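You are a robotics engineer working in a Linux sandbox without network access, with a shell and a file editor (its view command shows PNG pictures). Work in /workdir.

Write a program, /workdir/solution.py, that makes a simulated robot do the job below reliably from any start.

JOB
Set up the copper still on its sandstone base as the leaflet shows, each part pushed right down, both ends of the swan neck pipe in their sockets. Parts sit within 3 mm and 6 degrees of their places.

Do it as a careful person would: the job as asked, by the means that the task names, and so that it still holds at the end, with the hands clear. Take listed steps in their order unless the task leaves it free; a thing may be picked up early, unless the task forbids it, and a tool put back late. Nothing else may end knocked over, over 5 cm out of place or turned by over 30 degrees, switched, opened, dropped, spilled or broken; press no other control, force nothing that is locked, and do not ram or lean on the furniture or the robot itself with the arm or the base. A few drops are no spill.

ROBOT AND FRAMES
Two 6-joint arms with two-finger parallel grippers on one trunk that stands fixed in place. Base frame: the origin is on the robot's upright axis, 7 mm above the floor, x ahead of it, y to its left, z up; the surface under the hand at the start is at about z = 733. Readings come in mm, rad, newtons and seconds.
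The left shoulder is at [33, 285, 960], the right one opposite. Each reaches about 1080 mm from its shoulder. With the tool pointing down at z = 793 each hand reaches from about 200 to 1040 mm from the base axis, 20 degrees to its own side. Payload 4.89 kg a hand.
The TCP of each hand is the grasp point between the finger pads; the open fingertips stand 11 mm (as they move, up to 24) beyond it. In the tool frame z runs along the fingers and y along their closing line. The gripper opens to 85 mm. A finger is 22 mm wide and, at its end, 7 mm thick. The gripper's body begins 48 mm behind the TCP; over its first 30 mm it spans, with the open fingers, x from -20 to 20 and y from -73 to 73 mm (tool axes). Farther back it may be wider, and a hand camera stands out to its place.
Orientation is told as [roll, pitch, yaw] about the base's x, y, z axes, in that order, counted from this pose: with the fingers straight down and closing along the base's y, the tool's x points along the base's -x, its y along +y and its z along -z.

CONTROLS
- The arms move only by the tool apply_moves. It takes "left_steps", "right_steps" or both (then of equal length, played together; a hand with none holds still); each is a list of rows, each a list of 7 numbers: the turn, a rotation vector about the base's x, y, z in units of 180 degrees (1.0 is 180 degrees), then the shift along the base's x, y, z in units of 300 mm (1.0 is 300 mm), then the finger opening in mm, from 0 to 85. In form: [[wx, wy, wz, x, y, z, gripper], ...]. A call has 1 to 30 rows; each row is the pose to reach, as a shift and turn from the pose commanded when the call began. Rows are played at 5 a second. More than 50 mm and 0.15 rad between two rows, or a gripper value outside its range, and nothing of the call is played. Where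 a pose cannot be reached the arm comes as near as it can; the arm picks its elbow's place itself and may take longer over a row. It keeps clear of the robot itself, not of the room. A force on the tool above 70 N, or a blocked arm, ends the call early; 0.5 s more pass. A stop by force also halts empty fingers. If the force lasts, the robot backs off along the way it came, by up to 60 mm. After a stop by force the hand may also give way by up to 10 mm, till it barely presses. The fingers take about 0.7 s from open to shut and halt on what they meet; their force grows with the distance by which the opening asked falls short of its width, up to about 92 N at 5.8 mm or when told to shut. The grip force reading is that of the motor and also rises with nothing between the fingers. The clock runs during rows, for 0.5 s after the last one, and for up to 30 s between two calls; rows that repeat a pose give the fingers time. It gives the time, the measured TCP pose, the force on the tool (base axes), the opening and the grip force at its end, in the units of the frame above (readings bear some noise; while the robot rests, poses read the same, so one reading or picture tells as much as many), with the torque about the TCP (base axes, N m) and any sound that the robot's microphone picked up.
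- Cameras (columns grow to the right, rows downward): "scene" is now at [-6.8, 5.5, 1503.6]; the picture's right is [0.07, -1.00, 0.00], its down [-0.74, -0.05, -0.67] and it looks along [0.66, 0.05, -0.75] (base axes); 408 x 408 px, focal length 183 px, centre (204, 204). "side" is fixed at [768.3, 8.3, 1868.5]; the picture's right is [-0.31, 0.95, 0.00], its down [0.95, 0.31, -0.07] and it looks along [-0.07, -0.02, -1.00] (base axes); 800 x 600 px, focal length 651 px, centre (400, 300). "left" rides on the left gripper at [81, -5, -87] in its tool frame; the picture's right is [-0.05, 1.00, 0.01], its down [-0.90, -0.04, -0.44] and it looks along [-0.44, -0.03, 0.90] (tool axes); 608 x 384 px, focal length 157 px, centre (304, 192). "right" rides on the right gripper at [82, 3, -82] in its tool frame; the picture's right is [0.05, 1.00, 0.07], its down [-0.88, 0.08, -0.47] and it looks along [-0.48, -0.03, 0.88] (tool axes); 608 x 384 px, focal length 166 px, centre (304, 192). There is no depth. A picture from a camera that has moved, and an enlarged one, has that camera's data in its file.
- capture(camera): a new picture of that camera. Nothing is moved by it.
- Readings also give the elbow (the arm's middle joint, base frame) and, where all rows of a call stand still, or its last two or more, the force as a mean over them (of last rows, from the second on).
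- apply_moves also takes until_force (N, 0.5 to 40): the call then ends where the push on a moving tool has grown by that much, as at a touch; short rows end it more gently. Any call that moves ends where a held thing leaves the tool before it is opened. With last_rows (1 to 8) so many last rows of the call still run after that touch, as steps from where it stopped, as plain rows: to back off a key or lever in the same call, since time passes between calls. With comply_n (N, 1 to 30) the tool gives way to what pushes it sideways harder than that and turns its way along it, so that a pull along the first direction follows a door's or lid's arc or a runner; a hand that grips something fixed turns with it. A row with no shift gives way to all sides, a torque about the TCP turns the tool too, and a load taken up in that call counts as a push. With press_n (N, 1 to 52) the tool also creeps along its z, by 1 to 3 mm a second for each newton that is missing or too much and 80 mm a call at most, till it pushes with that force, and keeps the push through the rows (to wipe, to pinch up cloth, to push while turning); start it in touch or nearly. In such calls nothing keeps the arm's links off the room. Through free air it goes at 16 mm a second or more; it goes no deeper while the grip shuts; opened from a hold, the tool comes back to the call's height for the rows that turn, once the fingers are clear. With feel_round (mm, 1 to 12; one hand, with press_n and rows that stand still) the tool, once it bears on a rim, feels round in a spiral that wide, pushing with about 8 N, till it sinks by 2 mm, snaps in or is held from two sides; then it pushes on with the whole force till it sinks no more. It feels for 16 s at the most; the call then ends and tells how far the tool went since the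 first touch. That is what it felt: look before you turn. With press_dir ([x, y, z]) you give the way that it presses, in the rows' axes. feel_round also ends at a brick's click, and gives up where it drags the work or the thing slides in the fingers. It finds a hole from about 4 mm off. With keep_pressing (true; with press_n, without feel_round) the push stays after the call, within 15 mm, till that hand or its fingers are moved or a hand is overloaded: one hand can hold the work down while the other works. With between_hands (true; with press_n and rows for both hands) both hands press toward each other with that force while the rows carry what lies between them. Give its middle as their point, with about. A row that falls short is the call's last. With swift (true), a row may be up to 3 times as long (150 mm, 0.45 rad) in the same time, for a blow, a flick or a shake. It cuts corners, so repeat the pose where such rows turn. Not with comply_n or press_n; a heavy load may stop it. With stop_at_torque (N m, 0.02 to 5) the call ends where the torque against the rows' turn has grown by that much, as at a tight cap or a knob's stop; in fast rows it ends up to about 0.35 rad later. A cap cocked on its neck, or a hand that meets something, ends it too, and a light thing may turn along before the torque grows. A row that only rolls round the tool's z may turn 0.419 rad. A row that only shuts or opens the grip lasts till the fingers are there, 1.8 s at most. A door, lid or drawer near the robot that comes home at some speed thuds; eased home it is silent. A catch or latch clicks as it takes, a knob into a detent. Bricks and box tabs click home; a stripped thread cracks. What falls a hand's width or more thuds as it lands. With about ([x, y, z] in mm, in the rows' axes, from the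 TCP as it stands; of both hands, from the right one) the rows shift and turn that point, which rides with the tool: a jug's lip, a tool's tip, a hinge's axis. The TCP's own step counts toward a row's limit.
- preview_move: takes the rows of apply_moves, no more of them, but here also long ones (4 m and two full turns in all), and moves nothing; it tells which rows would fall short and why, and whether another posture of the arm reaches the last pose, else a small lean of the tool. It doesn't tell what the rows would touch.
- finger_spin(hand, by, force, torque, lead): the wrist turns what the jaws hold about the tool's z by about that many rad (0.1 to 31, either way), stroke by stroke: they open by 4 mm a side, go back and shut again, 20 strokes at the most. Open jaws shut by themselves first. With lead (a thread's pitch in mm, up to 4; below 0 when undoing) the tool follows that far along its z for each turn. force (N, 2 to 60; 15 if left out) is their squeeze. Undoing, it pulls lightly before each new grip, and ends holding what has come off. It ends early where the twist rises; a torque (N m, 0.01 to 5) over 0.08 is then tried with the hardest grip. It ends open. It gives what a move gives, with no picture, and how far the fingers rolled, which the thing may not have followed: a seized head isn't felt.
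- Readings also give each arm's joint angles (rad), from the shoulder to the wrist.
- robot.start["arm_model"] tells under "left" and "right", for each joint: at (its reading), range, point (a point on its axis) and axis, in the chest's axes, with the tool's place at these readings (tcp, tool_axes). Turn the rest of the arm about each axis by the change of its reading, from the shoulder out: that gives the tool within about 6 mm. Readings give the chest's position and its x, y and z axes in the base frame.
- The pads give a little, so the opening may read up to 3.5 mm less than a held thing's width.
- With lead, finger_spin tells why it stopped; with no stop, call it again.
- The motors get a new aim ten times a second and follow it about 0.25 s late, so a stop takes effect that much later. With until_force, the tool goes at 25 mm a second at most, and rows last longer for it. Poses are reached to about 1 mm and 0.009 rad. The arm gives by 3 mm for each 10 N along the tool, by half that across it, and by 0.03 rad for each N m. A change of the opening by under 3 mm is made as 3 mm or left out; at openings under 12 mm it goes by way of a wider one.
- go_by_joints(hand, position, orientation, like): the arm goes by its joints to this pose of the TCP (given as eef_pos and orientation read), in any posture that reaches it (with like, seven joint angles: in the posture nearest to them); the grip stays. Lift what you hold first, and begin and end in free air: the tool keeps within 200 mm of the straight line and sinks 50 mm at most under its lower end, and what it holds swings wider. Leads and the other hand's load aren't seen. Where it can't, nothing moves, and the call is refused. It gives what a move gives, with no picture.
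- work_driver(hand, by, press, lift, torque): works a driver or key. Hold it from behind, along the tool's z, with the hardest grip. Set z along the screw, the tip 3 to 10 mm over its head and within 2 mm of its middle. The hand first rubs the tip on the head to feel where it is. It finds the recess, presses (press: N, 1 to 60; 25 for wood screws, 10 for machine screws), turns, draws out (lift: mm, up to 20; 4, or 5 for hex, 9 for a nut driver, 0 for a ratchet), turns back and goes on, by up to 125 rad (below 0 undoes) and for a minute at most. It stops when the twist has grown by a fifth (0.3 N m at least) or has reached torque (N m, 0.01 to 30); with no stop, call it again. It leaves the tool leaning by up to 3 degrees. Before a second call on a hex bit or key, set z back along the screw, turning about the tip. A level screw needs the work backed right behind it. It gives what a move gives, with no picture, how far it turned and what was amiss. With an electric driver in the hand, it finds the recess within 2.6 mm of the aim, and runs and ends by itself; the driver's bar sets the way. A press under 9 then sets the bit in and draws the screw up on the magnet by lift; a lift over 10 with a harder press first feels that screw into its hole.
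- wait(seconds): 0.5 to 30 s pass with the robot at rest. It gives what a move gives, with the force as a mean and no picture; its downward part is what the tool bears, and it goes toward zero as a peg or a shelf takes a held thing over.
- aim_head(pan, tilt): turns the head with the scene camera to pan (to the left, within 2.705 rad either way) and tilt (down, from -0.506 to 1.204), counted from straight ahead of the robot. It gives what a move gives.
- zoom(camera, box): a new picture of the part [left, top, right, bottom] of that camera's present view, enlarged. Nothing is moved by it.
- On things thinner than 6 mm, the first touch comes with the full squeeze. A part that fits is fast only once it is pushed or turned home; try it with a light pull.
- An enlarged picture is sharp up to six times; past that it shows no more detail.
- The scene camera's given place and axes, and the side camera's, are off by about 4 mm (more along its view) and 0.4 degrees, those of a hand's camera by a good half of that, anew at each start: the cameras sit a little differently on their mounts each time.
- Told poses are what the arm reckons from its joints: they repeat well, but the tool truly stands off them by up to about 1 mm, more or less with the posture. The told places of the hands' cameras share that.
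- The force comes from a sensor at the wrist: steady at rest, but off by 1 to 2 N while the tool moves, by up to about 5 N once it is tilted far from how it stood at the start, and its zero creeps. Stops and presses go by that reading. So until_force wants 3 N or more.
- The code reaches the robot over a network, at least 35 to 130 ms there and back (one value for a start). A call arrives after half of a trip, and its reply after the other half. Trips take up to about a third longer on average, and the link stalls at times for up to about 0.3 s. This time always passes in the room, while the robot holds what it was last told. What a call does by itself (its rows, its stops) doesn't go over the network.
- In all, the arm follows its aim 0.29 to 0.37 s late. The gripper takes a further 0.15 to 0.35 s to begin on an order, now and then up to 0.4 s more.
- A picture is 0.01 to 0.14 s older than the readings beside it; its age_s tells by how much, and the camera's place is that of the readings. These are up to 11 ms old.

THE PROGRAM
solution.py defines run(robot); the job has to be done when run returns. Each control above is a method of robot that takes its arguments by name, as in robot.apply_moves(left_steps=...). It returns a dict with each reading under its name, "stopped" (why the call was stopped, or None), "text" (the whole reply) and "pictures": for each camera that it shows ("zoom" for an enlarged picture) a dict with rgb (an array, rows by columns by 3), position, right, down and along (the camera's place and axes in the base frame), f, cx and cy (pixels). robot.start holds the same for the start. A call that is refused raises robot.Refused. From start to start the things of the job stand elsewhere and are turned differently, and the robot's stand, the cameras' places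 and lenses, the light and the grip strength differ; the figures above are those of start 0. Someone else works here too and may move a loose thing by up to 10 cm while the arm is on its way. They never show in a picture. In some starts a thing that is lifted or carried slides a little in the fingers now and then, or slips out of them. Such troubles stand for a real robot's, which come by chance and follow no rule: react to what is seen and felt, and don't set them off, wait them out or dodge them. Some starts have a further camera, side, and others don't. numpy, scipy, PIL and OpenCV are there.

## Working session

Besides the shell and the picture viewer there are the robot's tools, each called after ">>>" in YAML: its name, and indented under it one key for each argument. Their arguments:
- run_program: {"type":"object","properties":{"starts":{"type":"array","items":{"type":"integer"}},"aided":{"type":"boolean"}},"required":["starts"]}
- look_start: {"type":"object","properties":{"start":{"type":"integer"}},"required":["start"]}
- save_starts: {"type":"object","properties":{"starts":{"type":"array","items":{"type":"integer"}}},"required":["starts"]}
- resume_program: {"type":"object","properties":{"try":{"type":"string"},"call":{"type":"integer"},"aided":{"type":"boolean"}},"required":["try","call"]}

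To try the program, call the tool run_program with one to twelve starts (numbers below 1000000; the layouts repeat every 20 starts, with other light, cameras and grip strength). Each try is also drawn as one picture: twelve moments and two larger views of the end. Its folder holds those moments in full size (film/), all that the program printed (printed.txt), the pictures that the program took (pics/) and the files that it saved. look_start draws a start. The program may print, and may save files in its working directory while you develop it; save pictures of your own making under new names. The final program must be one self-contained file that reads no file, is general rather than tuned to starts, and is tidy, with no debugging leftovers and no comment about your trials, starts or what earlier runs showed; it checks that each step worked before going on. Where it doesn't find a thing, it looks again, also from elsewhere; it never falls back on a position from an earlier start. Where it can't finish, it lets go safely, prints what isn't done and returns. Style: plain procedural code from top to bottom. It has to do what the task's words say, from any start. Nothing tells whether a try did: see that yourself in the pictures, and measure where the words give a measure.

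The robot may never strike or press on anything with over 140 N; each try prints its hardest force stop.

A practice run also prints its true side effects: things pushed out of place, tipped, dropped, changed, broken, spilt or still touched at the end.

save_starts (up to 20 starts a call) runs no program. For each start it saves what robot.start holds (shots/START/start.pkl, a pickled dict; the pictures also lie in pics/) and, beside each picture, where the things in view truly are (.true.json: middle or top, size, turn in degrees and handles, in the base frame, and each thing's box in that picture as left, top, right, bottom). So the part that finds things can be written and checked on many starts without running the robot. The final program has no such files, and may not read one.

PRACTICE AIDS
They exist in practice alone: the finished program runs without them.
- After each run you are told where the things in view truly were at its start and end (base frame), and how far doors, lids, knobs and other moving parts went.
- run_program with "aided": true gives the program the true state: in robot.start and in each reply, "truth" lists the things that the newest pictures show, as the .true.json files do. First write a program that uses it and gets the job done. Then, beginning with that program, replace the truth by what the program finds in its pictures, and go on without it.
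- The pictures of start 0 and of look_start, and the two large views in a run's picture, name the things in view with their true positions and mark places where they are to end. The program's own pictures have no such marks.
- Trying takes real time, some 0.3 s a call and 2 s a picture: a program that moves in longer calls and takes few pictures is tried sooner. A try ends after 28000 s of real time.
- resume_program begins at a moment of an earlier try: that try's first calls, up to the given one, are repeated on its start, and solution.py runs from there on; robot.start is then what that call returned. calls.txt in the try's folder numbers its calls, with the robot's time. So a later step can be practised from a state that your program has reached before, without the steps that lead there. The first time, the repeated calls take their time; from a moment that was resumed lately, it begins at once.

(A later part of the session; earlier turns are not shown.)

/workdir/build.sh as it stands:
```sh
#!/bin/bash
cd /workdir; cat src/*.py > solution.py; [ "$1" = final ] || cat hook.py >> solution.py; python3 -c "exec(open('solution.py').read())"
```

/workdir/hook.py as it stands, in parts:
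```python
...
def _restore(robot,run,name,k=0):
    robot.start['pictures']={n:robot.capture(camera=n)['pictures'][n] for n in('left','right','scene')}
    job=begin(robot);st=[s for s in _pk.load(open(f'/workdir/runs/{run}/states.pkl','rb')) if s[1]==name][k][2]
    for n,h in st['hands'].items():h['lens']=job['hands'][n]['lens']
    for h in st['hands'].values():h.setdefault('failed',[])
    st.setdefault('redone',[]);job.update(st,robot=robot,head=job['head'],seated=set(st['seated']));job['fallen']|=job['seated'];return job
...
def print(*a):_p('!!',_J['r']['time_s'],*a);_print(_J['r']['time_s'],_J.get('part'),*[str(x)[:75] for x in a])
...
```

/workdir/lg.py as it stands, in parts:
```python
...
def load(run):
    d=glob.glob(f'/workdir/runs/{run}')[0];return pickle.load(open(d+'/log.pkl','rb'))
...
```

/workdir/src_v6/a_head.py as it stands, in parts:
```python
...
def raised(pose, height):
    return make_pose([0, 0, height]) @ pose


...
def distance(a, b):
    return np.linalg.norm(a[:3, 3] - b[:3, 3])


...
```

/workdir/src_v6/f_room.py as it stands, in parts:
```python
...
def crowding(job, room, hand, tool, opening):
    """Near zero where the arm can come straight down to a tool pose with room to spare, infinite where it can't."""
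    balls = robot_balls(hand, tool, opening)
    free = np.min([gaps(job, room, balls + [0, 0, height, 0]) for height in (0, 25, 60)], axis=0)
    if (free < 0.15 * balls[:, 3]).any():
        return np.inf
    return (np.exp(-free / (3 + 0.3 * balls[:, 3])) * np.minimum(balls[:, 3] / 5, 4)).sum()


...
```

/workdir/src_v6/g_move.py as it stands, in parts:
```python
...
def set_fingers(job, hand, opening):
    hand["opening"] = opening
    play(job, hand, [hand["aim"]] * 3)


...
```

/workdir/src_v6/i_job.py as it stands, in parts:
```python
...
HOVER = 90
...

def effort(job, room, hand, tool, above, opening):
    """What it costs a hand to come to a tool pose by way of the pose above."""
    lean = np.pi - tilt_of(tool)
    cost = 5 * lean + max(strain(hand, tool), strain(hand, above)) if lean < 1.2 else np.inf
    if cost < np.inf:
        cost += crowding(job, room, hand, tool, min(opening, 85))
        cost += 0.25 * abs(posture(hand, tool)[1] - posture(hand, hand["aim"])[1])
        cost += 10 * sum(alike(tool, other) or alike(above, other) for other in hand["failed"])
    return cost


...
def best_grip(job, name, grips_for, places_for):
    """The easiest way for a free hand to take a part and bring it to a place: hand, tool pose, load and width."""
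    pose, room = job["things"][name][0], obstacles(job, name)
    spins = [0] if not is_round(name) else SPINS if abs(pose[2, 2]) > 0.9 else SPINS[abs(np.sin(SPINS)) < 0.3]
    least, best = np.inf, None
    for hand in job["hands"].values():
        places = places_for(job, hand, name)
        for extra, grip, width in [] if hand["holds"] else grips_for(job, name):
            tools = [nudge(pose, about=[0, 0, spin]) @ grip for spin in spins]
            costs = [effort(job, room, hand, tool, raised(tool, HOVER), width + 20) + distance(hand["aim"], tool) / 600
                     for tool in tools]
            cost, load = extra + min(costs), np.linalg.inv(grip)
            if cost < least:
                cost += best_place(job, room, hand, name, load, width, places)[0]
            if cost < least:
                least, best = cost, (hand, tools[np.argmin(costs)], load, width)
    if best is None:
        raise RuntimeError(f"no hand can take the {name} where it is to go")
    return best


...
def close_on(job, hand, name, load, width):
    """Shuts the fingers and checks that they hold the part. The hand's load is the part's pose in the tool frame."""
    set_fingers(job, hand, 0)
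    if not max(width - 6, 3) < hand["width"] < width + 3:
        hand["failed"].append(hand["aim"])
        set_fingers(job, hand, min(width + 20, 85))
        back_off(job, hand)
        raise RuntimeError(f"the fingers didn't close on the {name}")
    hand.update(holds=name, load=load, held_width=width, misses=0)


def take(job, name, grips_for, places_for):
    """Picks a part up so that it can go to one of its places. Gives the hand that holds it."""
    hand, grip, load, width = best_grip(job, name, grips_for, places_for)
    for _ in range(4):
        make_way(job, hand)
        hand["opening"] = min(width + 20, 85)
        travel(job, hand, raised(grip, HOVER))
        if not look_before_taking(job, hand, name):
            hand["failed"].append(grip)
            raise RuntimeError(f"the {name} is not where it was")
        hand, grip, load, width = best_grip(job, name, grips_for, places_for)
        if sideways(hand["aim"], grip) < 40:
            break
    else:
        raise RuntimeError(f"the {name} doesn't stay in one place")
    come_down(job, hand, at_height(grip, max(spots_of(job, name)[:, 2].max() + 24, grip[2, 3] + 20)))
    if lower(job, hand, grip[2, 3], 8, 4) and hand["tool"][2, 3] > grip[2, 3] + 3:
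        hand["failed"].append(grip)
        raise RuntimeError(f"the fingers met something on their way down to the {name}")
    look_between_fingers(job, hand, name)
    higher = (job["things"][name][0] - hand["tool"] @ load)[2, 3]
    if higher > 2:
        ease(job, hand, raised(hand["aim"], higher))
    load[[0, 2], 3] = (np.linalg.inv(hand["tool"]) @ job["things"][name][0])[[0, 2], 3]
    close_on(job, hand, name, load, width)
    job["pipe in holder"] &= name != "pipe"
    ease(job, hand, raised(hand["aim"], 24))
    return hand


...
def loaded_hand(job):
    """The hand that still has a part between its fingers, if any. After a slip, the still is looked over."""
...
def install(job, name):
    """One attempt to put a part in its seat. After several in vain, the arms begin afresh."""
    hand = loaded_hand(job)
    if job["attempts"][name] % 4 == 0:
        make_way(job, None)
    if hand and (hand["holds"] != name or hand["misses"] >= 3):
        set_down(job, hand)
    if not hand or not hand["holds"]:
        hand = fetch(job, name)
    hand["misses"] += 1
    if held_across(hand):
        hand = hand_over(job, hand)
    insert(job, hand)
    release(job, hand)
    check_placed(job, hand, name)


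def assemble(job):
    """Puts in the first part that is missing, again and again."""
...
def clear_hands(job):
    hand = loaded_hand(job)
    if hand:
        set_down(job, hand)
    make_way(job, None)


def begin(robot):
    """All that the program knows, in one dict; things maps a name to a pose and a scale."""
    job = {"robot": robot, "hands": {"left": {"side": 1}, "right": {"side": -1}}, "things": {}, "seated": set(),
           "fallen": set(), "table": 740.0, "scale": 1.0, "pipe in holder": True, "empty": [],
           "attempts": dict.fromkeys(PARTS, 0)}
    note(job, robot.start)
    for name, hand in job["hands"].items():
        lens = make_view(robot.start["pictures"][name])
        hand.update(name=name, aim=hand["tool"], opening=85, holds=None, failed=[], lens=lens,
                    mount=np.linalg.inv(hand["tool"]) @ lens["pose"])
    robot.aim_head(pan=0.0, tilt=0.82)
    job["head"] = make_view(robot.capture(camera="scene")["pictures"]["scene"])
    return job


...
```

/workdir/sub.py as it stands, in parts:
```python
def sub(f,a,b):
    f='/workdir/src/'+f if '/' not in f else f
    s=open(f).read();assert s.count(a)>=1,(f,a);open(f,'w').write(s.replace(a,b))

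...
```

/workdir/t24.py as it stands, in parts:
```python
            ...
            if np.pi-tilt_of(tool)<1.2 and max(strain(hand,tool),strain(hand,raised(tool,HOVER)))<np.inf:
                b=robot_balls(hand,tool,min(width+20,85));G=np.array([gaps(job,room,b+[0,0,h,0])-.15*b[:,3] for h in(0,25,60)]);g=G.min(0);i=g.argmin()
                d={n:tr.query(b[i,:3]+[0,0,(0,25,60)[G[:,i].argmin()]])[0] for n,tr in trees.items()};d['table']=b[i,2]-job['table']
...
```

```bash
cd /workdir && cat src/a_head.py src/h_look.py
```

```text
"""Sets up the copper still in the order of its leaflet.

Every thing has a small mesh (mm, at scale 1). Its outline is searched for in the pictures and then
fitted to their edges. Poses are 4 x 4 matrices in the base frame.
"""
import cv2
import numpy as np
from scipy.spatial import cKDTree
from scipy.spatial.transform import Rotation


# ---------------------------------------------------------------- poses

def make_pose(place, yaw=0.0):
    pose = np.eye(4)
    pose[:3, :3] = turn([0, 0, yaw])
    pose[:3, 3] = place
    return pose


def turn(vector):
    return Rotation.from_rotvec(vector).as_matrix()


def turn_between(a, b):
    return Rotation.from_matrix(b[:3, :3] @ a[:3, :3].T).as_rotvec()


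def apply(pose, points):
    return np.asarray(points, float) @ pose[:3, :3].T + pose[:3, 3]


def yaw_of(pose):
    """Heading of a thing or of a tool that points down; both have their y to the left at zero."""
    return np.arctan2(-pose[0, 1], pose[1, 1])


def tilt_of(pose):
    return np.arccos(np.clip(pose[2, 2], -1, 1))


def wrap(angle):
    return (angle + np.pi) % (2 * np.pi) - np.pi


def unit(vectors):
    return vectors / (np.linalg.norm(vectors, axis=-1, keepdims=True) + 1e-12)


def nudge(pose, shift=(0, 0, 0), about=(0, 0, 0)):
    """The pose shifted along and turned about its own axes."""
    change = make_pose(shift)
    change[:3, :3] = turn(about)
    return pose @ change


def raised(pose, height):
    return make_pose([0, 0, height]) @ pose


def at_height(pose, height):
    return raised(pose, height - pose[2, 3])


def distance(a, b):
    return np.linalg.norm(a[:3, 3] - b[:3, 3])


def sideways(a, b):
    return np.linalg.norm(a[:2, 3] - b[:2, 3])


def alike(a, b):
    return sideways(a, b) < 15 and np.linalg.norm(turn_between(a, b)) < 0.3


def tool_pose(place, yaw):
    """The tool pointing straight down."""
    return make_pose(place, yaw) @ np.diag([-1.0, 1.0, -1.0, 1.0])



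# ---------------------------------------------------------------- looking

def finger_faces(opening):
    """What the gripper hides from a camera, in the tool frame."""
    tip, pad = finger_reach(opening), opening / 2
    finger = [(pad + 7, 11.5, 7.3, tip - 40, tip + 0.5), (pad + 18, 15, 15, -45, tip - 35),
              (pad + 22, 20, 22, -80, -36)]
    fingers = [box(0, side * y, *size) for y, *size in finger for side in (1, -1)]
    return np.concatenate([box(0, 0, 20, 40, -80, -53), *fingers])


def enlarged(job, name, camera, points, margin):
    """An enlarged view of these points and margin mm around them."""
    size = np.array(camera["rgb"].shape[1::-1])
    around = points[::7, None] + margin * np.r_[camera["pose"][:3, :2].T, -camera["pose"][:3, :2].T]
    pixels = np.clip(project(camera, around), 0, size)
    low, high = pixels.min((0, 1)), pixels.max((0, 1))
    half = size / 2 * max(((high - low) / size).max(), 0.17)
    middle = np.clip((low + high) / 2, half, size - half)
    frame = np.r_[middle - half, middle + half].round().astype(int).tolist()
    return make_view(job["robot"].zoom(camera=name, box=frame)["pictures"]["zoom"])


def look(job, hand, points, margin):
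    """A close view of these points by a hand's camera."""
    camera = dict(hand["lens"], pose=hand["tool"] @ hand["mount"])
    view = enlarged(job, hand["name"], camera, points, margin)
    return dict(view, pose=camera["pose"], tool=hand["tool"], cover=apply(hand["tool"], finger_faces(hand["width"])))


def align_head(job, view, name, span, freedom):
    """Corrects the pose of the head's camera, and of its view, to agree with the hands on where a thing is."""
    pose, scale = job["things"][name]
    view["pose"] = job["head"]["pose"]
    score, seen, _ = search(covered(job, view, name), SHAPES[name], [pose], scale, span, span / 15, freedom)
    if score > LIKELY:
        view["pose"] = job["head"]["pose"] = pose @ np.linalg.inv(seen) @ view["pose"]


def head_close_up(job, hand, points):
    """A close view, by the head's camera, of these points near a hand."""
    balls = [lathe([(0, z - r), (r, z - r / 2), (r, z + r / 2), (0, z + r)], x, y, 8)
             for x, y, z, r in robot_balls(hand, hand["tool"], hand["width"]) if r > 25]
    view = enlarged(job, "scene", job["head"], points, 60)
    view["cover"] = np.concatenate([apply(hand["tool"], finger_faces(hand["width"])), *balls])
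    for name in ("cooler", "dome"):
        if name in job["things"]:
            align_head(job, view, name, 8, SHIFTED)
    return dict(view, pose=job["head"]["pose"])


def paired(job, hand, view, pose):
    """A hand's view of the pipe, which shows it edge on, and the head's, each with the other as its partner."""
    other = covered(job, head_close_up(job, hand, apply(pose, SHAPES["pipe"]["spots"] * job["scale"])), "pipe")
    if bare_share(other, SHAPES["pipe"], pose, job["scale"]) < 0.2:
        return [view]
    view, other = dict(view, play=0.05), dict(other, play=0.15)
    return [dict(view, partners=[other]), dict(other, partners=[view])]


def head_picture(job):
    """A sharp picture of the whole table, joined from six enlarged ones."""
    make_way(job, None)
    centre = job["head"]["centre"] + 0.5
    side = 2 * int(min(0.265 * job["head"]["f"], centre[0] / 3))
    left, top = int(centre[0] - 1.5 * side), int(centre[1] - side)
    tiles = [[job["robot"].zoom(camera="scene", box=[x, y, x + side, y + side])["pictures"]["zoom"]
              for x in range(left, left + 3 * side, side)] for y in (top, top + side)]
    return dict(tiles[0][0], rgb=np.vstack([np.hstack([tile["rgb"] for tile in row]) for row in tiles]))


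def viewpoint(job, hand, target, height, spin=0.0, lean=0.0, aside=0.0):
    """A clear tool pose within reach from which the camera looks down on target, or None."""
    x, y, _ = target - shoulder_of(hand)
    room = obstacles(job, hand["holds"])
    for more in (0, 0.15, 0.3, 0.45, -0.2):
        upright = nudge(make_pose(target, np.arctan2(y, x)), about=[0, -lean - more, 0])
        tool = nudge(upright @ tool_pose([0, 0, height], spin), [-45, aside, 0])
        tool[2, 3] = clear_height(job, room, hand, tool)
        if strain(hand, tool) < 1.5:
            return tool
    return None


def covered(job, view, *shown):
    """The view with all other known things counted among what hides those shown."""
    faces = [apply(pose, SHAPES[name]["faces"] * scale) for name, (pose, scale) in job["things"].items()
             if name not in (*shown, "leaflet") and in_picture(view, project(view, spots_of(job, name))).any()]
    return dict(view, cover=np.concatenate([view["cover"], *faces]))


def without_still(job, view):
    """The view with the edges of the base and the seated parts played down, as they could pass for a fallen part's."""
    counts, loose = view["counts"].copy(), set(job["things"]) - {"base", *job["seated"]}
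    for name in ("base", *job["seated"]):
        pose, scale = job["things"][name]
        pixels = outline_in_view(covered(job, view, name, *loose), SHAPES[name], pose, scale, 2000)[1]
        radius = max(2, int(view["f"] / distance(view["pose"], pose)))
        for pixel in pixels.round().astype(int).tolist():
            cv2.circle(counts, pixel, radius, 0, -1)
    return dict(view, counts=counts, edges=view["edges"] * (0.4 + 0.6 * counts[..., None]))


def riders_of(job, name):
    """The things that go along when this one is moved."""
    return {"base": job["seated"], "holder": ["pipe"] if job["pipe in holder"] else []}.get(name, [])


def place_of(job, name):
    """Where a part belongs on the base."""
    part = PARTS[name]
    return nudge(job["things"]["base"][0], job["scale"] * np.array(part["place"]), [0, 0, part["yaw"] or 0])


def in_holder(job):
    """The pose of the pipe when it stands in its holder."""
    return raised(job["things"]["holder"][0], 14 * job["scale"])


def put(job, name, pose):
    """Notes where a thing now is, and with it those that ride on it."""
    things = job["things"]
    before, size = things.get(name, (pose, job["scale"]))
    things[name] = (pose, size)
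    for rider in riders_of(job, name):
        put(job, rider, in_holder(job) if name == "holder" else pose @ np.linalg.inv(before) @ things[rider][0])


def is_round(name):
    return name in PARTS and PARTS[name]["yaw"] is None


def middle_of(job, name):
    pose, scale = job["things"][name]
    return apply(pose, extent(SHAPES[name])[0] * scale)


def over_table(job, name, pose):
    """How high over the table the lowest point of a thing is at this pose."""
    return apply(pose, SHAPES[name]["faces"] * job["scale"])[..., 2].min() - job["table"]


def standing_poses(job, name, place):
    yaws = np.radians([0] if is_round(name) else range(0, 360, 6))
    return [make_pose([*place[:2], job["table"]], yaw) for yaw in yaws]


def lying_poses(job, name, place, tilt):
    """A part on the table at this tilt (degrees), in steps all the way round."""
    about = np.radians([tilt, 0, 0] if name == "pipe" else [0, tilt, 0])
    pose = nudge(nudge(np.eye(4), about=about), -extent(SHAPES[name])[0] * job["scale"])
    pose = raised(pose, -over_table(job, name, pose))
    return [make_pose([*place[:2], 0], yaw) @ pose for yaw in np.radians(range(0, 360, 15 if is_round(name) else 6))]


def resting_poses(job, name, place):
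    """The ways in which a thing may rest on the table."""
    tilts = PARTS[name]["tilts"] if name in job["fallen"] else ()
    lying = [pose for tilt in tilts for pose in lying_poses(job, name, place, tilt)]
    return lying if name == "pipe" else standing_poses(job, name, place) + lying


def find_on_base(job, view, name, taken):
    """Looks for a fallen part on the base, where a round one may also lean on a ring."""
    place = middle_of(job, "base")
    leaning = [pose for tilt in (20, 45, 70) if is_round(name) for pose in lying_poses(job, name, place, tilt)]
    poses = [raised(pose, 20 * job["scale"]) for pose in resting_poses(job, name, place) + leaning]
    return find(view, SHAPES[name], poses, job["scale"], 170, ANY_POSE, 6, taken, 1.3)


def find_at_home(job, view, name):
    """Looks for a fallen part in its seat, where it may stand high or cocked, and for the pipe also in its holder."""
    shape, middle, findings = SHAPES[name], extent(SHAPES[name])[0] * job["scale"], []
    cocked = [turn([0, 0, yaw]) @ [0, tilt, 0] for tilt in (0.25, 0.5, 0.75, 1) for yaw in SPINS]
    for home in [place_of(job, name)] + ([in_holder(job)] if name == "pipe" else []):
        if all(np.linalg.norm(apply(home, middle) - place) > 30 for place in job["empty"]):
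            poses = [raised(home, height) for height in range(0, 16, 3)]
            poses += [nudge(nudge(raised(home, 5), middle, about), -middle) for about in cocked]
            findings.append(discounted(view, shape, search(view, shape, poses, job["scale"], 15, 1.5, ANY_POSE)))
    return best_of(findings)


def settled(job, view, name, pose):
    """A fallen part's pose, moved along the line of sight onto the table or the base, if it is about that high."""
    ray = pose[:3, 3] - view["pose"][:3, 3]
    x, y, _ = apply(np.linalg.inv(job["things"]["base"][0]) @ pose, extent(SHAPES[name])[0]) / job["scale"]
    high = over_table(job, name, pose) - (20 * job["scale"] if abs(x) < 135 and abs(y) < 75 else 0)
    if high < 0.04 * np.linalg.norm(ray):
        pose = make_pose(-high * ray / ray[2]) @ pose
    if is_round(name):
        pose = nudge(pose, about=[0, 0, np.arctan2(pose[2, 1], pose[2, 0])])
    return pose


def with_riders(job, view, name, found):
    """A finding judged anew, with the things that ride on the one found counted among what hides it there."""
    if found[1] is None or not riders_of(job, name):
        return found
    trial = dict(job, things=dict(job["things"]))
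    put(trial, name, found[1])
    return track(covered(trial, view, name), SHAPES[name], found[1], job["scale"], STANDING, 2)


def refind(job, view, name, span, least=DIM):
    """Looks for a thing where it was and then within span of that. Notes its pose and tells whether it was found."""
    shape, scale, group = SHAPES[name], job["scale"], (name, *riders_of(job, name))
    view, freedom = (without_still(job, view), ANY_POSE) if name in job["fallen"] else (view, STANDING)
    bare, found, place = covered(job, view, *group), best_of([]), [700, 0]
    if name in job["things"]:
        pose, place = job["things"][name][0], middle_of(job, name)
        found = track(covered(job, view, name), shape, pose, scale, freedom, 2)
        if found[0] < SURE:
            found = best_of([found, with_riders(job, view, name, search(bare, shape, [pose], scale, 24, 2, freedom))])
    if span and name in job["fallen"]:
        found = likelier(found, find_at_home(job, bare, name))
    taken = [middle_of(job, other) for other in job["things"] if other not in group] + job["empty"]
    if span and found[0] < SURE:
        moved = find(bare, shape, resting_poses(job, name, place), scale, span, freedom, 8, taken)
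        found = likelier(found, with_riders(job, view, name, moved))
    if span and found[0] < SURE and name in job["fallen"]:
        found = likelier(found, find_on_base(job, bare, name, taken))
    if found[0] < least:
        return False
    put(job, name, settled(job, view, name, found[1]) if name in job["fallen"] else found[1])
    return True


def find_leaflet(job, picture):
    """Finds the leaflet by its rim, with the print painted over."""
    paper = (likeness(make_view(picture)["hsv"], "paper") > 0.5).astype(np.uint8)
    rgb = picture["rgb"].copy()
    for contour in cv2.findContours(paper, cv2.RETR_EXTERNAL, cv2.CHAIN_APPROX_SIMPLE)[0]:
        cv2.fillConvexPoly(rgb, cv2.convexHull(contour), (255, 250, 235))
    view, poses = make_view(dict(picture, rgb=rgb)), standing_poses(job, "leaflet", [700, 0])[10:21]
    score, pose, scale = best_of(find(view, SHAPES["leaflet"], poses, size, 750, ANY_SIZE, 3) for size in SIZES)
    if score > 0.4:
        job["things"]["leaflet"] = (pose, scale)


def views_from_above(job):
    """Yields views of the table, piece by piece, from the hands' cameras."""
    for hand in job["hands"].values():
        make_way(job, hand)
        for x, y in ((480, 340), (480, 90), (820, 90), (820, 340)):
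            target = np.array([x, y * hand["side"], job["table"]])
            tool = viewpoint(job, hand, target, 400)
            if tool is not None and not hand["holds"]:
                travel(job, hand, tool)
                yield look(job, hand, target[None], 280)


def find_base(job, view):
    poses = standing_poses(job, "base", [700, 0])
    score, pose, scale = best_of(find(view, SHAPES["base"], poses, size, 750, ANY_SIZE, 3) for size in SIZES)
    if score > LIKELY:
        job["things"]["base"], job["scale"] = (pose, scale), scale
    return score > LIKELY


def adjust(job, hand, views, height_known):
    """Adjusts the base's pose and size and the camera's mount until the views agree. Gives the poorest match."""
    (pose, scale), shape, mount = job["things"]["base"], SHAPES["base"], hand["mount"]
    height, size = (0.1, 0.0005) if height_known else (20, 0.1)
    stiffness = 1 / np.r_[20, 20, height, 1e-6, 1e-6, 0.3, size, [2] * 3, [0.003] * 3, [0.2] * 3 * len(views)] ** 2
    gone = np.zeros(len(stiffness))
    for reach in np.geomspace(8, 0.5, 14):
        matrix, pull = np.diag(stiffness), -stiffness * gone
        for number, view in enumerate(views):
            own = slice(13 + 3 * number, 16 + 3 * number)
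            view["pose"] = make_pose(gone[own]) @ view["tool"] @ mount
            points, gradient, offsets, weights = edge_equations(view, shape, pose, scale, reach, 400)
            rows = np.zeros((len(points), len(gone)))
            rows[:, :7] = motion_rows(pose, points, gradient)
            rows[:, 7:13] = -motion_rows(view["pose"], points, gradient)[:, :6]
            rows[:, own] = -gradient
            matrix += rows.T @ (rows * weights[:, None])
            pull += rows.T @ (weights * offsets)
        step = np.linalg.solve(matrix, pull)
        gone += step
        pose, scale = nudge(pose, step[:3], step[3:6]), scale * (1 + step[6])
        mount = nudge(mount, step[7:10], step[10:13])
    return min(match(view, shape, pose, scale) for view in views), pose, scale, mount


def calibrate(job, hand, height_known):
    """Looks at the base from four sides to learn its size, the table's height and how the camera sits on the hand."""
    make_way(job, hand)
    for _ in range(3):
        views = []
        for stance in ((1.4, 0, 60), (0, 0.55, -90), (0, 0.55, 90), (-1.4, 0, -60)):
            tool = viewpoint(job, hand, apply(job["things"]["base"][0], [0, 0, 20]), 165, *stance)
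            if tool is not None:
                travel(job, hand, tool)
                views.append(look(job, hand, spots_of(job, "base"), 25))
                if not refind(job, views[-1], "base", 0, LIKELY):
                    refind(job, look(job, hand, spots_of(job, "base"), 130), "base", 150)
        if len(views) >= 3:
            score, pose, scale, mount = adjust(job, hand, views, height_known)
            if score > LIKELY:
                job["things"]["base"], hand["mount"] = (pose, scale), mount
                job.update(scale=scale, table=pose[2, 3])
                return
    raise RuntimeError(f"the {hand['name']} camera's views of the base don't agree")


def survey(job, view, names):
    """Finds the named things anywhere on the table: in this view, and those that it doesn't show from above."""
    missing = [name for name in names if not refind(job, view, name, 750)]
    for view in views_from_above(job) if missing else []:
        missing = [name for name in missing if not refind(job, view, name, 750)]
        if not missing:
            break
    return missing


def head_view(job, picture):
    view = make_view(picture)
    align_head(job, view, "base", 30, HEAD_ASKEW)
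    return view


def find_lost(job, name):
    """Looks all over the table for a thing, upright or not."""
    job["fallen"] |= {name} & set(PARTS)
    if survey(job, head_view(job, head_picture(job)), [name]):
        job["empty"].clear()
        raise RuntimeError(f"the {name} is nowhere to be seen")


def learn_scene(job):
    """Finds the base, calibrates both hands on it, and finds the rest."""
    picture = head_picture(job)
    find_leaflet(job, picture)
    if not find_base(job, make_view(picture)) and not any(find_base(job, view) for view in views_from_above(job)):
        raise RuntimeError("the base is nowhere to be seen")
    for number, hand in enumerate(job["hands"].values()):
        calibrate(job, hand, number > 0)
    picture = head_picture(job)
    find_leaflet(job, picture)
    names = ["holder", "pot", "cooler", "dome", "column", "burner", "stove", "bracket", "flask"]
    survey(job, head_view(job, picture), names)
```

```bash
cd /workdir && python3 - <<'E'
from sub import *
sub('i_job.py','''def effort(job, room''','''def opening_for(job, name, width):
    """How wide the fingers open to take a part: after some attempts in vain less wide, to fit into tight places."""
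    return min(width + (20 if job["attempts"][name] <= 6 else 10), 85)


def effort(job, room''')
sub('i_job.py','''            costs = [effort(job, room, hand, tool, raised(tool, HOVER), width + 20) + distance(hand["aim"], tool) / 600
                     for tool in tools]''','''            costs = [effort(job, room, hand, tool, raised(tool, HOVER), opening_for(job, name, width))
                     + distance(hand["aim"], tool) / 600 for tool in tools]''')
sub('i_job.py','''        hand["opening"] = min(width + 20, 85)
''','''        hand["opening"] = opening_for(job, name, width)
''')
sub('i_job.py','''        set_fingers(job, hand, min(width + 20, 85))''','''        set_fingers(job, hand, opening_for(job, name, width))''')
E
./build.sh; sed -e 's/min(width+20,85)/min(width+10,85)/' t24.py | grep -v "^mont\|ims.append" > t25.py; python3 t25.py
```

```text
041_start9 dome [890. 357. 769.] [ 0.25 -0.79 -0.56] -0.0
   left [(-2.2, 20, 'leaflet', 0, 22), (-2.2, 0, 'leaflet', 0, 22), (-2.7, 17, 'leaflet', 30, 22), (-2.7, 3, 'leaflet', 30, 22)]
   right []
041_start10 bracket [620.  18. 762.] [0.02 0.   1.  ] 0.0
   left [(-0.5, 20, 'base', 3, 42), (-0.5, 0, 'base', 0, 42), (-1.6, 20, 'base', 15, 43), (-1.6, 0, 'base', 15, 43)]
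   right [(-0.5, 20, 'base', 3, 42), (-0.5, 0, 'base', 0, 42), (-1.6, 20, 'base', 15, 43), (-1.6, 0, 'base', 15, 43)]
041_start11 cooler [838. 322. 772.] [ 0.07  1.   -0.  ] -0.0
   left [(-0.9, 21, 'leaflet', 30, 28), (-0.9, 1, 'leaflet', 30, 28), (-1.4, 20, 'leaflet', 30, 18), (-1.4, 0, 'leaflet', 30, 18)]
   right []
041_start12 bracket [ 840. -186.  753.] [-0.09  0.26 -0.96] 0.0
   left [(-18.0, 10, 'flask', 45, 44), (-19.2, 11, 'flask', 15, 44), (-28.9, 49, 'dome', 45, 31), (-32.7, 49, 'dome', 15, 31)]
   right [(-2.6, 14, 'base', 55, 51), (-4.0, 14, 'base', 55, 65), (-4.0, 3, 'base', 25, 65), (-4.1, 0, 'table', 30, 51)]
```

```bash
cd /workdir && cp src_v6/i_job.py src/i_job.py && python3 - <<'E'
from sub import *
sub('f_room.py','''    if (free < 0.15 * balls[:, 3]).any():''','''    if (free < 0.15 * balls[:, 3] - job["leeway"]).any():''')
sub('i_job.py','''    """One attempt to put a part in its seat. After several in vain, the arms begin afresh."""
    hand = loaded_hand(job)
''','''    """One attempt to put a part in its seat. After several in vain, the arms begin afresh and dare tighter grips."""
    job["leeway"] = 3 if job["attempts"][name] > 5 else 0
    hand = loaded_hand(job)
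''')
sub('i_job.py','''"pipe in holder": True, "empty": [],''','''"pipe in holder": True, "empty": [], "leeway": 0,''')
E
cat exb.sh ex9.py hook.py; for s in 9 10 11; do echo; grep -c . runs/041_start$s/calls.txt; tail -14 runs/041_start$s/printed.txt | cut -c1-150; done
```

```text
#!/bin/bash
# exb.sh exN.py "python tail"
cd /workdir; ./build.sh; cat $1 >> solution.py; echo "$2" >> solution.py

_travel=travel;_rng=None;_dropped=set()
def travel(job,hand,goal):
    global _rng
    name=hand['holds']
    if name and _sys._getframe(1).f_code.co_name=='insert' and name not in _dropped:
        _dropped.add(name)
        if _rng is None:_rng=np.random.default_rng(int(job["things"]["base"][0][0,3]*1000)+SEED)
        if _rng.random()<PROB and name in WHICH:
            way=route(job,hand,goal);n=len(way)
            far=[i for i,p in enumerate(way) if np.linalg.norm((p-job['things']['base'][0])[:2,3])>NEAR]
            k=max(int(_rng.integers(1,max(len(far),2)))-2,0);k=min(k,24);start=hand['aim'];way=way[:k+4]
            rows=[[*turn_between(start,p)/np.pi,*(p-start)[:3,3]/300,0 if i<k else min(hand['held_width']+25,85)] for i,p in enumerate(way)]
            note(job,job['robot'].apply_moves(**{hand['name']+'_steps':np.array(rows).tolist()}));hand['aim']=way[-1]
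            job['robot'].wait(seconds=1)
            T=[(t['centre'],t['tilt']) for t in job['robot'].capture(camera='scene')['truth'] if name in t['name'] and 'holder' not in t['name']]
            raise RuntimeError(f'DROP {T}')
    _travel(job,hand,goal)
def _resumed(robot):
    job=_restore(robot,RUN,NAME,K);n=0
    while NAME not in job['seated'] and n<8:
        n+=1;job['attempts'][NAME]=n
        try:install(job,next(p for p in PARTS if p not in job['seated']))
        except RuntimeError as e:print('Trouble',e)
    clear_hands(job);print(len(job['seated']),NAME in job['seated'])


# ---- development hook
import pickle as _pk, time as _t, sys as _sys
_LOG=[];_J={};_T=[]
def _p(*a): _T.append(' '.join(str(x) for x in a))
def _wrap(name,after):
    f=globals()[name]
    def g(*a,**k):
        before={h:dict(v) for h,v in _J['job']['hands'].items()} if 'job' in _J else None
        r=f(*a,**k);after(r,before,*a,**k);return r
    globals()[name]=g
np.set_printoptions(precision=1,suppress=True,linewidth=200)
_wrap('begin',lambda r,b,*a:_J.update(job=r))
def _note(r,b,job,reply):
    _J['r']=reply
    if reply.get('stopped') and 'changed by as much' not in reply['stopped']: _p(reply['time_s'],'STOP',reply['stopped'][:80],[(h['tool'][:3,3],h['width'],h['holds']) for h in job['hands'].values()])
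    ex={k:v for k,v in reply.items() if k not in('text','truth','pictures','stopped','time_s','arm_model') and not k.startswith(('left_','right_','chest','head','stop')) and 'allow' not in k}
    if ex:_p(reply['time_s'],'EXTRA',ex)
_wrap('note',_note)
def _look(v,b,job,hand,*a):
    _LOG.append(dict(rgb=v['rgb'],pose=v['pose'],f=v['f'],centre=v['centre'],tool=v['tool'],width=hand['width'],hand=hand['name'],holds=hand['holds'],load=hand.get('load'),things=dict(job['things']),seated=list(job['seated']),fallen=set(job['fallen']),inh=job['pipe in holder'],table=job['table'],scale=job['scale'],t=_J['r']['time_s'],tag=_sys._getframe(2).f_code.co_name,part=_J.get('part')))
_wrap('look',_look)
def _head(p,b,job):
    v=make_view(p);_LOG.append(dict(rgb=v['rgb'],pose=v['pose'],f=v['f'],centre=v['centre'],things=dict(job['things']),seated=list(job['seated']),fallen=set(job['fallen']),inh=job['pipe in holder'],table=job['table'],scale=job['scale'],t=_J['r']['time_s'],tag='head',part=_J.get('part')))
_wrap('head_picture',_head)
def _search(r,b,view,shape,poses,scale,*a,**k):
    fr=_sys._getframe(2).f_code.co_name
    if fr!='find':_p('   ',len(_LOG)-1,fr,[n for n in SHAPES if SHAPES[n] is shape][0],f'{r[0]:.2f}',*(((r[1]-poses[len(poses)//2])[:3,3],f'{r[2]/_J["job"]["scale"]:.3f}') if r[1] is not None else ()))
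_wrap('search',_search)
def _track(r,b,view,shape,pose,scale,*a,**k):
    fr=_sys._getframe(2).f_code.co_name
    if fr!='<genexpr>':_p('   ',len(_LOG)-1,fr,'T',[n for n in SHAPES if SHAPES[n] is shape][0],f'{r[0]:.2f}',(r[1]-pose)[:3,3],f'{r[2]/_J["job"]["scale"]:.3f}')
_wrap('track',_track)
_wrap('find',lambda r,b,view,shape,*a,**k:_p('   ',len(_LOG)-1,'FIND',[n for n in SHAPES if SHAPES[n] is shape][0],f'{r[0]:.2f}',*((r[1][:3,3],f'{np.degrees(tilt_of(r[1])):.0f}') if r[1] is not None else ())))
_wrap('adjust',lambda r,b,job,hand,*a:_p('adjust',f'{r[0]:.2f}',r[1][:3,3],f'yaw {np.degrees(yaw_of(r[1])):.1f} len {r[2]*270:.1f}',(r[3]-hand['mount'])[:3,3]))
def _load(r,b,job,hand,*a):
    a=b[hand['name']]['load'];_p('    load change',(hand['load']-a)[:3,3],np.degrees(turn_between(a,hand['load'])),'w',hand['width'])
_wrap('check_load',_load)
_wrap('lower',lambda r,b,job,hand,h,force,st:_p('    lower',force,r,'z',hand['tool'][2,3],'dev',(hand['tool']-hand['aim'])[:3,3],_J['r'][hand['name']+'_force']))
_wrap('push_home',lambda r,b,job,hand,goal,*a:_p('    HIGH',hand['holds'],f'{r:.1f}',_J['r']['time_s']))
_wrap('best_grip',lambda r,b,job,name,*a:_sys._getframe(2).f_code.co_name!='can_take' and (_J.update(part=name),_p(_J['r']['time_s'],'GRIP',name,r[0]['name'],r[1][:3,3],f'yaw {np.degrees(yaw_of(r[1])):.0f} lean {np.degrees(np.arcsin(r[1][2,0])):.0f}')))
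def _hcu(v,b,job,hand,*a):
    _look(dict(v,tool=hand['tool']),b,job,hand);_LOG[-1]['tag']='headclose'
_wrap('head_close_up',_hcu)
_wrap('feel_in',lambda r,b,job,hand:_p('    FEEL',(hand['tool']-b[hand['name']]['tool'])[:3,3]))
_wrap('centre',lambda r,b,job,hand,*a:_p('    CENTRE',(hand['tool']-b[hand['name']]['tool'])[:3,3]@job['things']['base'][0][:3,:3],np.subtract(hand['force'],b[hand['name']]['force'])))
_wrap('check_seated',lambda r,b,job,hand,view,name:_p('    SEATED',name,r,off_place(job,name,job['things'][name][0])@job['things']['base'][0][:3,:2],f'tilt {np.degrees(tilt_of(job["things"][name][0])):.1f}'))
_wrap('bare_share',lambda r,b,*a:_sys._getframe(2).f_code.co_name=='check_seated' and _p('    bare',round(r,2)))
_install=install;_S=[]
def install(job,name):
    import copy
    _S.append((_J['r']['time_s'],name,copy.deepcopy(dict(job,robot=None,head=None,hands={n:dict(h,lens=None) for n,h in job['hands'].items()}))));_J['part']=name
    return _install(job,name)
def _restore(robot,run,name,k=0):
    robot.start['pictures']={n:robot.capture(camera=n)['pictures'][n] for n in('left','right','scene')}
    job=begin(robot);st=[s for s in _pk.load(open(f'/workdir/runs/{run}/states.pkl','rb')) if s[1]==name][k][2]
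    for n,h in st['hands'].items():h['lens']=job['hands'][n]['lens']
    for h in st['hands'].values():h.setdefault('failed',[])
    st.setdefault('redone',[]);job.update(st,robot=robot,head=job['head'],seated=set(st['seated']));job['fallen']|=job['seated'];return job
_wrap('ease',lambda r,b,job,hand,goal,*a:_p('    ease dev',(hand['tool']-goal)[:3,3]))
def _ends(robot):
    job=_J['job'];T={t['name']:t for t in robot.capture(camera='scene')['truth']};s=job['scale'];B=job['things']['base'][0]
    get=lambda w:[t for n,t in T.items() if w in n and 'holder' not in n]
    b=get('base')[0];yaw=yaw_of(B);dy=wrap(np.radians(b['yaw'])-yaw);yaw+=dy-np.clip(dy,-.009,.009)
    c=np.array(b['centre'])-[0,0,59*s];c=c+np.clip(B[:3,3]-c,-.3,.3);Bi=np.linalg.inv(make_pose(c,yaw));out=[]
    for n,nom in zip(PARTS,[(-70,0,40),(-70,0,48),(-70,0,106.2),(-70,0,154.2),(-70,0,194.2),(75,0,50),(75,16,99.5),(75,0,127.7),(2.5,0,207.3)]):
        for t in get(n)[:1]:
            o=apply(Bi,t['centre'])-np.array(nom)*s;out.append(f"{n[:4]} {np.linalg.norm(o):.1f}/{t['tilt']:.0f}");_p('END',n,*o.round(2),t['tilt'],t['yaw']-b['yaw'])
    _print('ENDS',*out)
_run=run;_print=print
def print(*a):_p('!!',_J['r']['time_s'],*a);_print(_J['r']['time_s'],_J.get('part'),*[str(x)[:75] for x in a])
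def run(robot):
    try:
        _run(robot)
        if 'truth' in robot.start:_ends(robot)
    finally:
        _pk.dump(_LOG,open('log.pkl','wb'));_pk.dump(_S,open('states.pkl','wb'));open('trace.txt','w').write('\n'.join(_T)+'\n');_print('cpu',round(_t.process_time()))

214
273.9 dome Trouble: no hand can take the dome where it is to go.
282.3 dome Trouble: no hand can take the dome where it is to go.
283.8 dome Trouble: no hand can take the dome where it is to go.
285.2 dome Trouble: no hand can take the dome where it is to go.
286.7 dome Trouble: no hand can take the dome where it is to go.
294.3 dome Trouble: no hand can take the dome where it is to go.
295.7 dome Trouble: no hand can take the dome where it is to go.
297.2 dome Trouble: no hand can take the dome where it is to go.
298.7 dome Trouble: no hand can take the dome where it is to go.
306.2 dome Trouble: no hand can take the dome where it is to go.
306.2 dome Stopped: the dome won't go in.
310.1 dome Not done: dome, flask, bracket, cooler, pipe
ENDS burn 1.2/0 stov 0.4/0 pot 1.0/0 colu 0.6/0 dome 319.9/124 flas 560.6/0 brac 208.1/0 cool 285.9/0 pipe 490.8/0
cpu 52

347
572.0 bracket Trouble: no hand can take the bracket where it is to go.
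584.6 bracket Trouble: no hand can take the bracket where it is to go.
586.9 bracket Trouble: no hand can take the bracket where it is to go.
589.5 bracket Trouble: no hand can take the bracket where it is to go.
591.8 bracket Trouble: no hand can take the bracket where it is to go.
600.9 bracket Trouble: no hand can take the bracket where it is to go.
603.2 bracket Trouble: no hand can take the bracket where it is to go.
605.5 bracket Trouble: no hand can take the bracket where it is to go.
607.8 bracket Trouble: no hand can take the bracket where it is to go.
616.8 bracket Trouble: no hand can take the bracket where it is to go.
616.8 bracket Stopped: the bracket won't go in.
621.9 bracket Not done: bracket, cooler, pipe
ENDS burn 0.9/0 stov 0.8/0 pot 0.8/0 colu 1.7/0 dome 0.9/0 flas 0.9/0 brac 150.2/0 cool 387.4/0 pipe 323.7/0
cpu 123

423
701.0 cooler Trouble: no hand can take the cooler where it is to go.
708.2 cooler Trouble: no hand can take the cooler where it is to go.
709.8 cooler Trouble: no hand can take the cooler where it is to go.
711.4 cooler Trouble: no hand can take the cooler where it is to go.
713.1 cooler Trouble: no hand can take the cooler where it is to go.
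720.5 cooler Trouble: no hand can take the cooler where it is to go.
722.0 cooler Trouble: no hand can take the cooler where it is to go.
723.6 cooler Trouble: no hand can take the cooler where it is to go.
725.2 cooler Trouble: no hand can take the cooler where it is to go.
732.4 cooler Trouble: no hand can take the cooler where it is to go.
732.4 cooler Stopped: the cooler won't go in.
736.3 cooler Not done: cooler, pipe
ENDS burn 1.0/0 stov 0.7/0 pot 1.3/0 colu 0.3/0 dome 1.1/0 flas 1.2/0 brac 1.0/1 cool 424.4/90 pipe 375.9/0
cpu 109
```

```bash
cd /workdir && python3 - <<'E'
import pickle
for r,n in(('041_start9','dome'),('041_start10','bracket'),('041_start11','cooler')):
    S=[s for s in pickle.load(open(f'runs/{r}/states.pkl','rb')) if s[1]==n]
    print(r,[(k,s[0]) for k,s in enumerate(S)])
    t=S[5][0]
    L=open(f'runs/{r}/calls.txt').read().splitlines()
    print([l[:70] for l in L if f'{t}' in l[:60]])
E
head -3 runs/041_start9/calls.txt | cut -c1-200
```

```text
041_start9 [(0, 242.4), (1, 250.7), (2, 266.0), (3, 273.9), (4, 282.3), (5, 283.8), (6, 285.2), (7, 286.7), (8, 294.3), (9, 295.7), (10, 297.2), (11, 298.7)]
['195 283.8 s apply_moves', '196 283.8 s zoom']
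041_start10 [(0, 538.9), (1, 550.9), (2, 563.5), (3, 572.0), (4, 584.6), (5, 586.9), (6, 589.5), (7, 591.8), (8, 600.9), (9, 603.2), (10, 605.5), (11, 607.8)]
['328 586.9 s apply_moves']
041_start11 [(0, 660.9), (1, 681.7), (2, 694.3), (3, 701.0), (4, 708.2), (5, 709.8), (6, 711.4), (7, 713.1), (8, 720.5), (9, 722.0), (10, 723.6), (11, 725.2)]
['404 709.8 s apply_moves']
1 1.2 s aim_head
2 1.3 s capture
3 3.6 s apply_moves
```

```bash
cd /workdir && sed -n 327,331p runs/041_start10/calls.txt; sed -n 403,407p runs/041_start11/calls.txt; cat > ex11.py <<'E'

def _resumed(robot):
    t=robot.start['time_s']
    RUN,NAME=('041_start9','dome') if t<400 else ('041_start10','bracket') if t<650 else ('041_start11','cooler')
    job=_restore(robot,RUN,NAME,5);job['fallen']&=job['seated']|{NAME}|job['fallen'];job['attempts'][NAME]=5
    try:assemble(job)
    except RuntimeError as e:print('Stop',e)
    clear_hands(job);print(len(job['seated']))
_run=_resumed
E
./exb.sh ex11.py ""
```

```text
327 584.7 s zoom
328 586.9 s apply_moves
329 587.0 s zoom
330 589.5 s apply_moves
331 589.5 s zoom
403 708.3 s zoom
404 709.8 s apply_moves
405 709.9 s zoom
406 711.4 s apply_moves
407 711.5 s zoom
```

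>>> resume_program:
  try: "041_start9"
  call: 196
  aided: true

```text
start 9: the program ran to its end; ended at 536 s after 151 calls; force stops 0; side effects: none; picture: runs/042_start9/film.png
truly, at the start (base frame, mm): sandstone still base middle [589.0, 243.0, 803.0], turned -121.0 degrees; brass spirit burner middle [828.0, 434.0, 764.0], turned 139.0 degrees; iron stove drum middle [611.0, -207.0, 772.0], turned 166.0 degrees; copper still pot middle [642.0, -42.0, 781.0], turned -152.0 degrees; brass herb column middle [813.0, 134.0, 764.0], turned 58.0 degrees; copper onion dome middle [730.0, 520.0, 773.0], turned 166.0 degrees; blue scent flask middle [866.0, -282.0, 774.0], turned -77.0 degrees; iron ring bracket middle [506.0, -8.0, 756.0], turned -77.0 degrees; copper cooler drum middle [814.0, 250.0, 788.0], turned -74.0 degrees; copper swan neck pipe middle [894.0, -113.0, 806.0], turned -88.0 degrees; leaflet middle [1008.0, 280.0, 887.0], turned -97.0 degrees; pipe holder middle [894.0, -113.0, 783.0], turned -88.0 degrees
truly, at the end (base frame, mm): sandstone still base middle [588.0, 244.0, 803.0], turned -121.0 degrees; brass spirit burner middle [625.0, 303.0, 784.0], turned 136.0 degrees; iron stove drum middle [625.0, 303.0, 792.0], turned -151.0 degrees; copper still pot middle [625.0, 303.0, 850.0], turned -121.0 degrees; brass herb column middle [624.0, 303.0, 897.0], turned 75.0 degrees; copper onion dome middle [625.0, 303.0, 937.0], turned 100.0 degrees; blue scent flask middle [550.0, 180.0, 794.0], turned -143.0 degrees; iron ring bracket middle [563.0, 172.0, 843.0], turned -121.0 degrees; copper cooler drum middle [550.0, 180.0, 871.0], turned -84.0 degrees; copper swan neck pipe middle [586.0, 242.0,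 950.0], turned -122.0 degrees
535.4 pipe 9
ENDS burn 1.0/0 stov 1.0/0 pot 0.9/0 colu 0.6/0 dome 0.9/0 flas 0.5/0 brac 0.6/2 cool 0.4/2 pipe 1.1/2
cpu 29
```

>>> resume_program:
  try: "041_start10"
  call: 329
  aided: true

```text
start 10: the program ran to its end; ended at 793 s after 111 calls; force stops 0; side effects: none; picture: runs/043_start10/film.png
truly, at the start (base frame, mm): sandstone still base middle [701.0, 122.0, 805.0], turned -69.0 degrees; brass spirit burner middle [751.0, 485.0, 768.0], turned -53.0 degrees; iron stove drum middle [619.0, -273.0, 776.0], turned -173.0 degrees; copper still pot middle [689.0, -158.0, 784.0], turned 119.0 degrees; brass herb column middle [526.0, -250.0, 768.0], turned 92.0 degrees; copper onion dome middle [743.0, 358.0, 777.0], turned 97.0 degrees; blue scent flask middle [484.0, 129.0, 778.0], turned 148.0 degrees; iron ring bracket middle [575.0, -3.0, 761.0], turned -87.0 degrees; copper cooler drum middle [429.0, 293.0, 790.0], turned 128.0 degrees; copper swan neck pipe middle [916.0, -82.0, 808.0], turned -70.0 degrees; leaflet middle [950.0, 262.0, 887.0], turned -81.0 degrees
truly, at the end (base frame, mm): sandstone still base middle [702.0, 122.0, 805.0], turned -69.0 degrees; brass spirit burner middle [679.0, 183.0, 787.0], turned -80.0 degrees; iron stove drum middle [680.0, 183.0, 795.0], turned -66.0 degrees; copper still pot middle [680.0, 184.0, 849.0], turned 150.0 degrees; brass herb column middle [679.0, 183.0, 893.0], turned -58.0 degrees; copper onion dome middle [679.0, 183.0, 931.0], turned 129.0 degrees; blue scent flask middle [728.0, 57.0, 796.0], turned 85.0 degrees; iron ring bracket middle [742.0, 63.0, 842.0], turned -69.0 degrees; copper cooler drum middle [728.0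, 58.0, 869.0], turned 115.0 degrees; copper swan neck pipe middle [702.0, 120.0, 943.0], turned -69.0 degrees
597.8 bracket Trouble: the fingers met something on their way down to the bracket.
614.0 bracket Trouble: the fingers met something on their way down to the bracket.
632.4 bracket Trouble: the fingers met something on their way down to the bracket.
651.2 bracket Trouble: the bracket is not between the fingers.
792.7 pipe 9
ENDS burn 1.3/0 stov 2.2/0 pot 2.7/0 colu 1.4/0 dome 1.3/0 flas 1.0/0 brac 1.2/2 cool 1.3/2 pipe 0.7/1
cpu 29
```

>>> resume_program:
  try: "041_start11"
  call: 405
  aided: true

```text
start 11: the program ran to its end; ended at 970 s after 155 calls; force stops 0; side effects: none; picture: runs/044_start11/film.png
truly, at the start (base frame, mm): sandstone still base middle [643.0, 31.0, 806.0], turned -79.0 degrees; brass spirit burner middle [469.0, 102.0, 764.0], turned -57.0 degrees; iron stove drum middle [684.0, -239.0, 773.0], turned 34.0 degrees; copper still pot middle [645.0, 400.0, 782.0], turned 88.0 degrees; brass herb column middle [786.0, -116.0, 764.0], turned 23.0 degrees; copper onion dome middle [765.0, 165.0, 774.0], turned 74.0 degrees; blue scent flask middle [393.0, -234.0, 775.0], turned 78.0 degrees; iron ring bracket middle [467.0, -49.0, 756.0], turned 161.0 degrees; copper cooler drum middle [599.0, 257.0, 789.0], turned 60.0 degrees; copper swan neck pipe middle [817.0, -268.0, 809.0], turned -88.0 degrees; pipe holder middle [817.0, -268.0, 784.0], turned -88.0 degrees; leaflet middle [962.0, 147.0, 874.0], turned -88.0 degrees
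truly, at the end (base frame, mm): sandstone still base middle [643.0, 31.0, 806.0], turned -79.0 degrees; brass spirit burner middle [629.0, 104.0, 786.0], turned -47.0 degrees; iron stove drum middle [629.0, 103.0, 794.0], turned 57.0 degrees; copper still pot middle [629.0, 104.0, 855.0], turned 20.0 degrees; brass herb column middle [629.0, 103.0, 906.0], turned 170.0 degrees; copper onion dome middle [629.0, 102.0, 948.0], turned -103.0 degrees; blue scent flask middle [657.0, -46.0, 796.0], turned 2.0 degrees; iron ring bracket middle [674.0, -43.0, 848.0], turned -79.0 degrees; copper cooler drum middle [657.0, -48.0, 878.0], turned -167.0 degrees; copper swan neck pipe middle [642.0, 27.0, 962.0], turned -80.0 degrees
712.7 cooler Trouble: no hand can take the cooler where it is to go.
864.1 pipe Trouble: the pipe sits 3.3 mm off its place.
905.6 pipe Trouble: the pipe sits 2.9 mm off its place.
969.8 pipe 9
ENDS burn 0.5/0 stov 0.8/0 pot 1.0/0 colu 0.6/0 dome 1.6/0 flas 0.9/0 brac 0.8/2 cool 1.9/2 pipe 2.0/2
cpu 45
```

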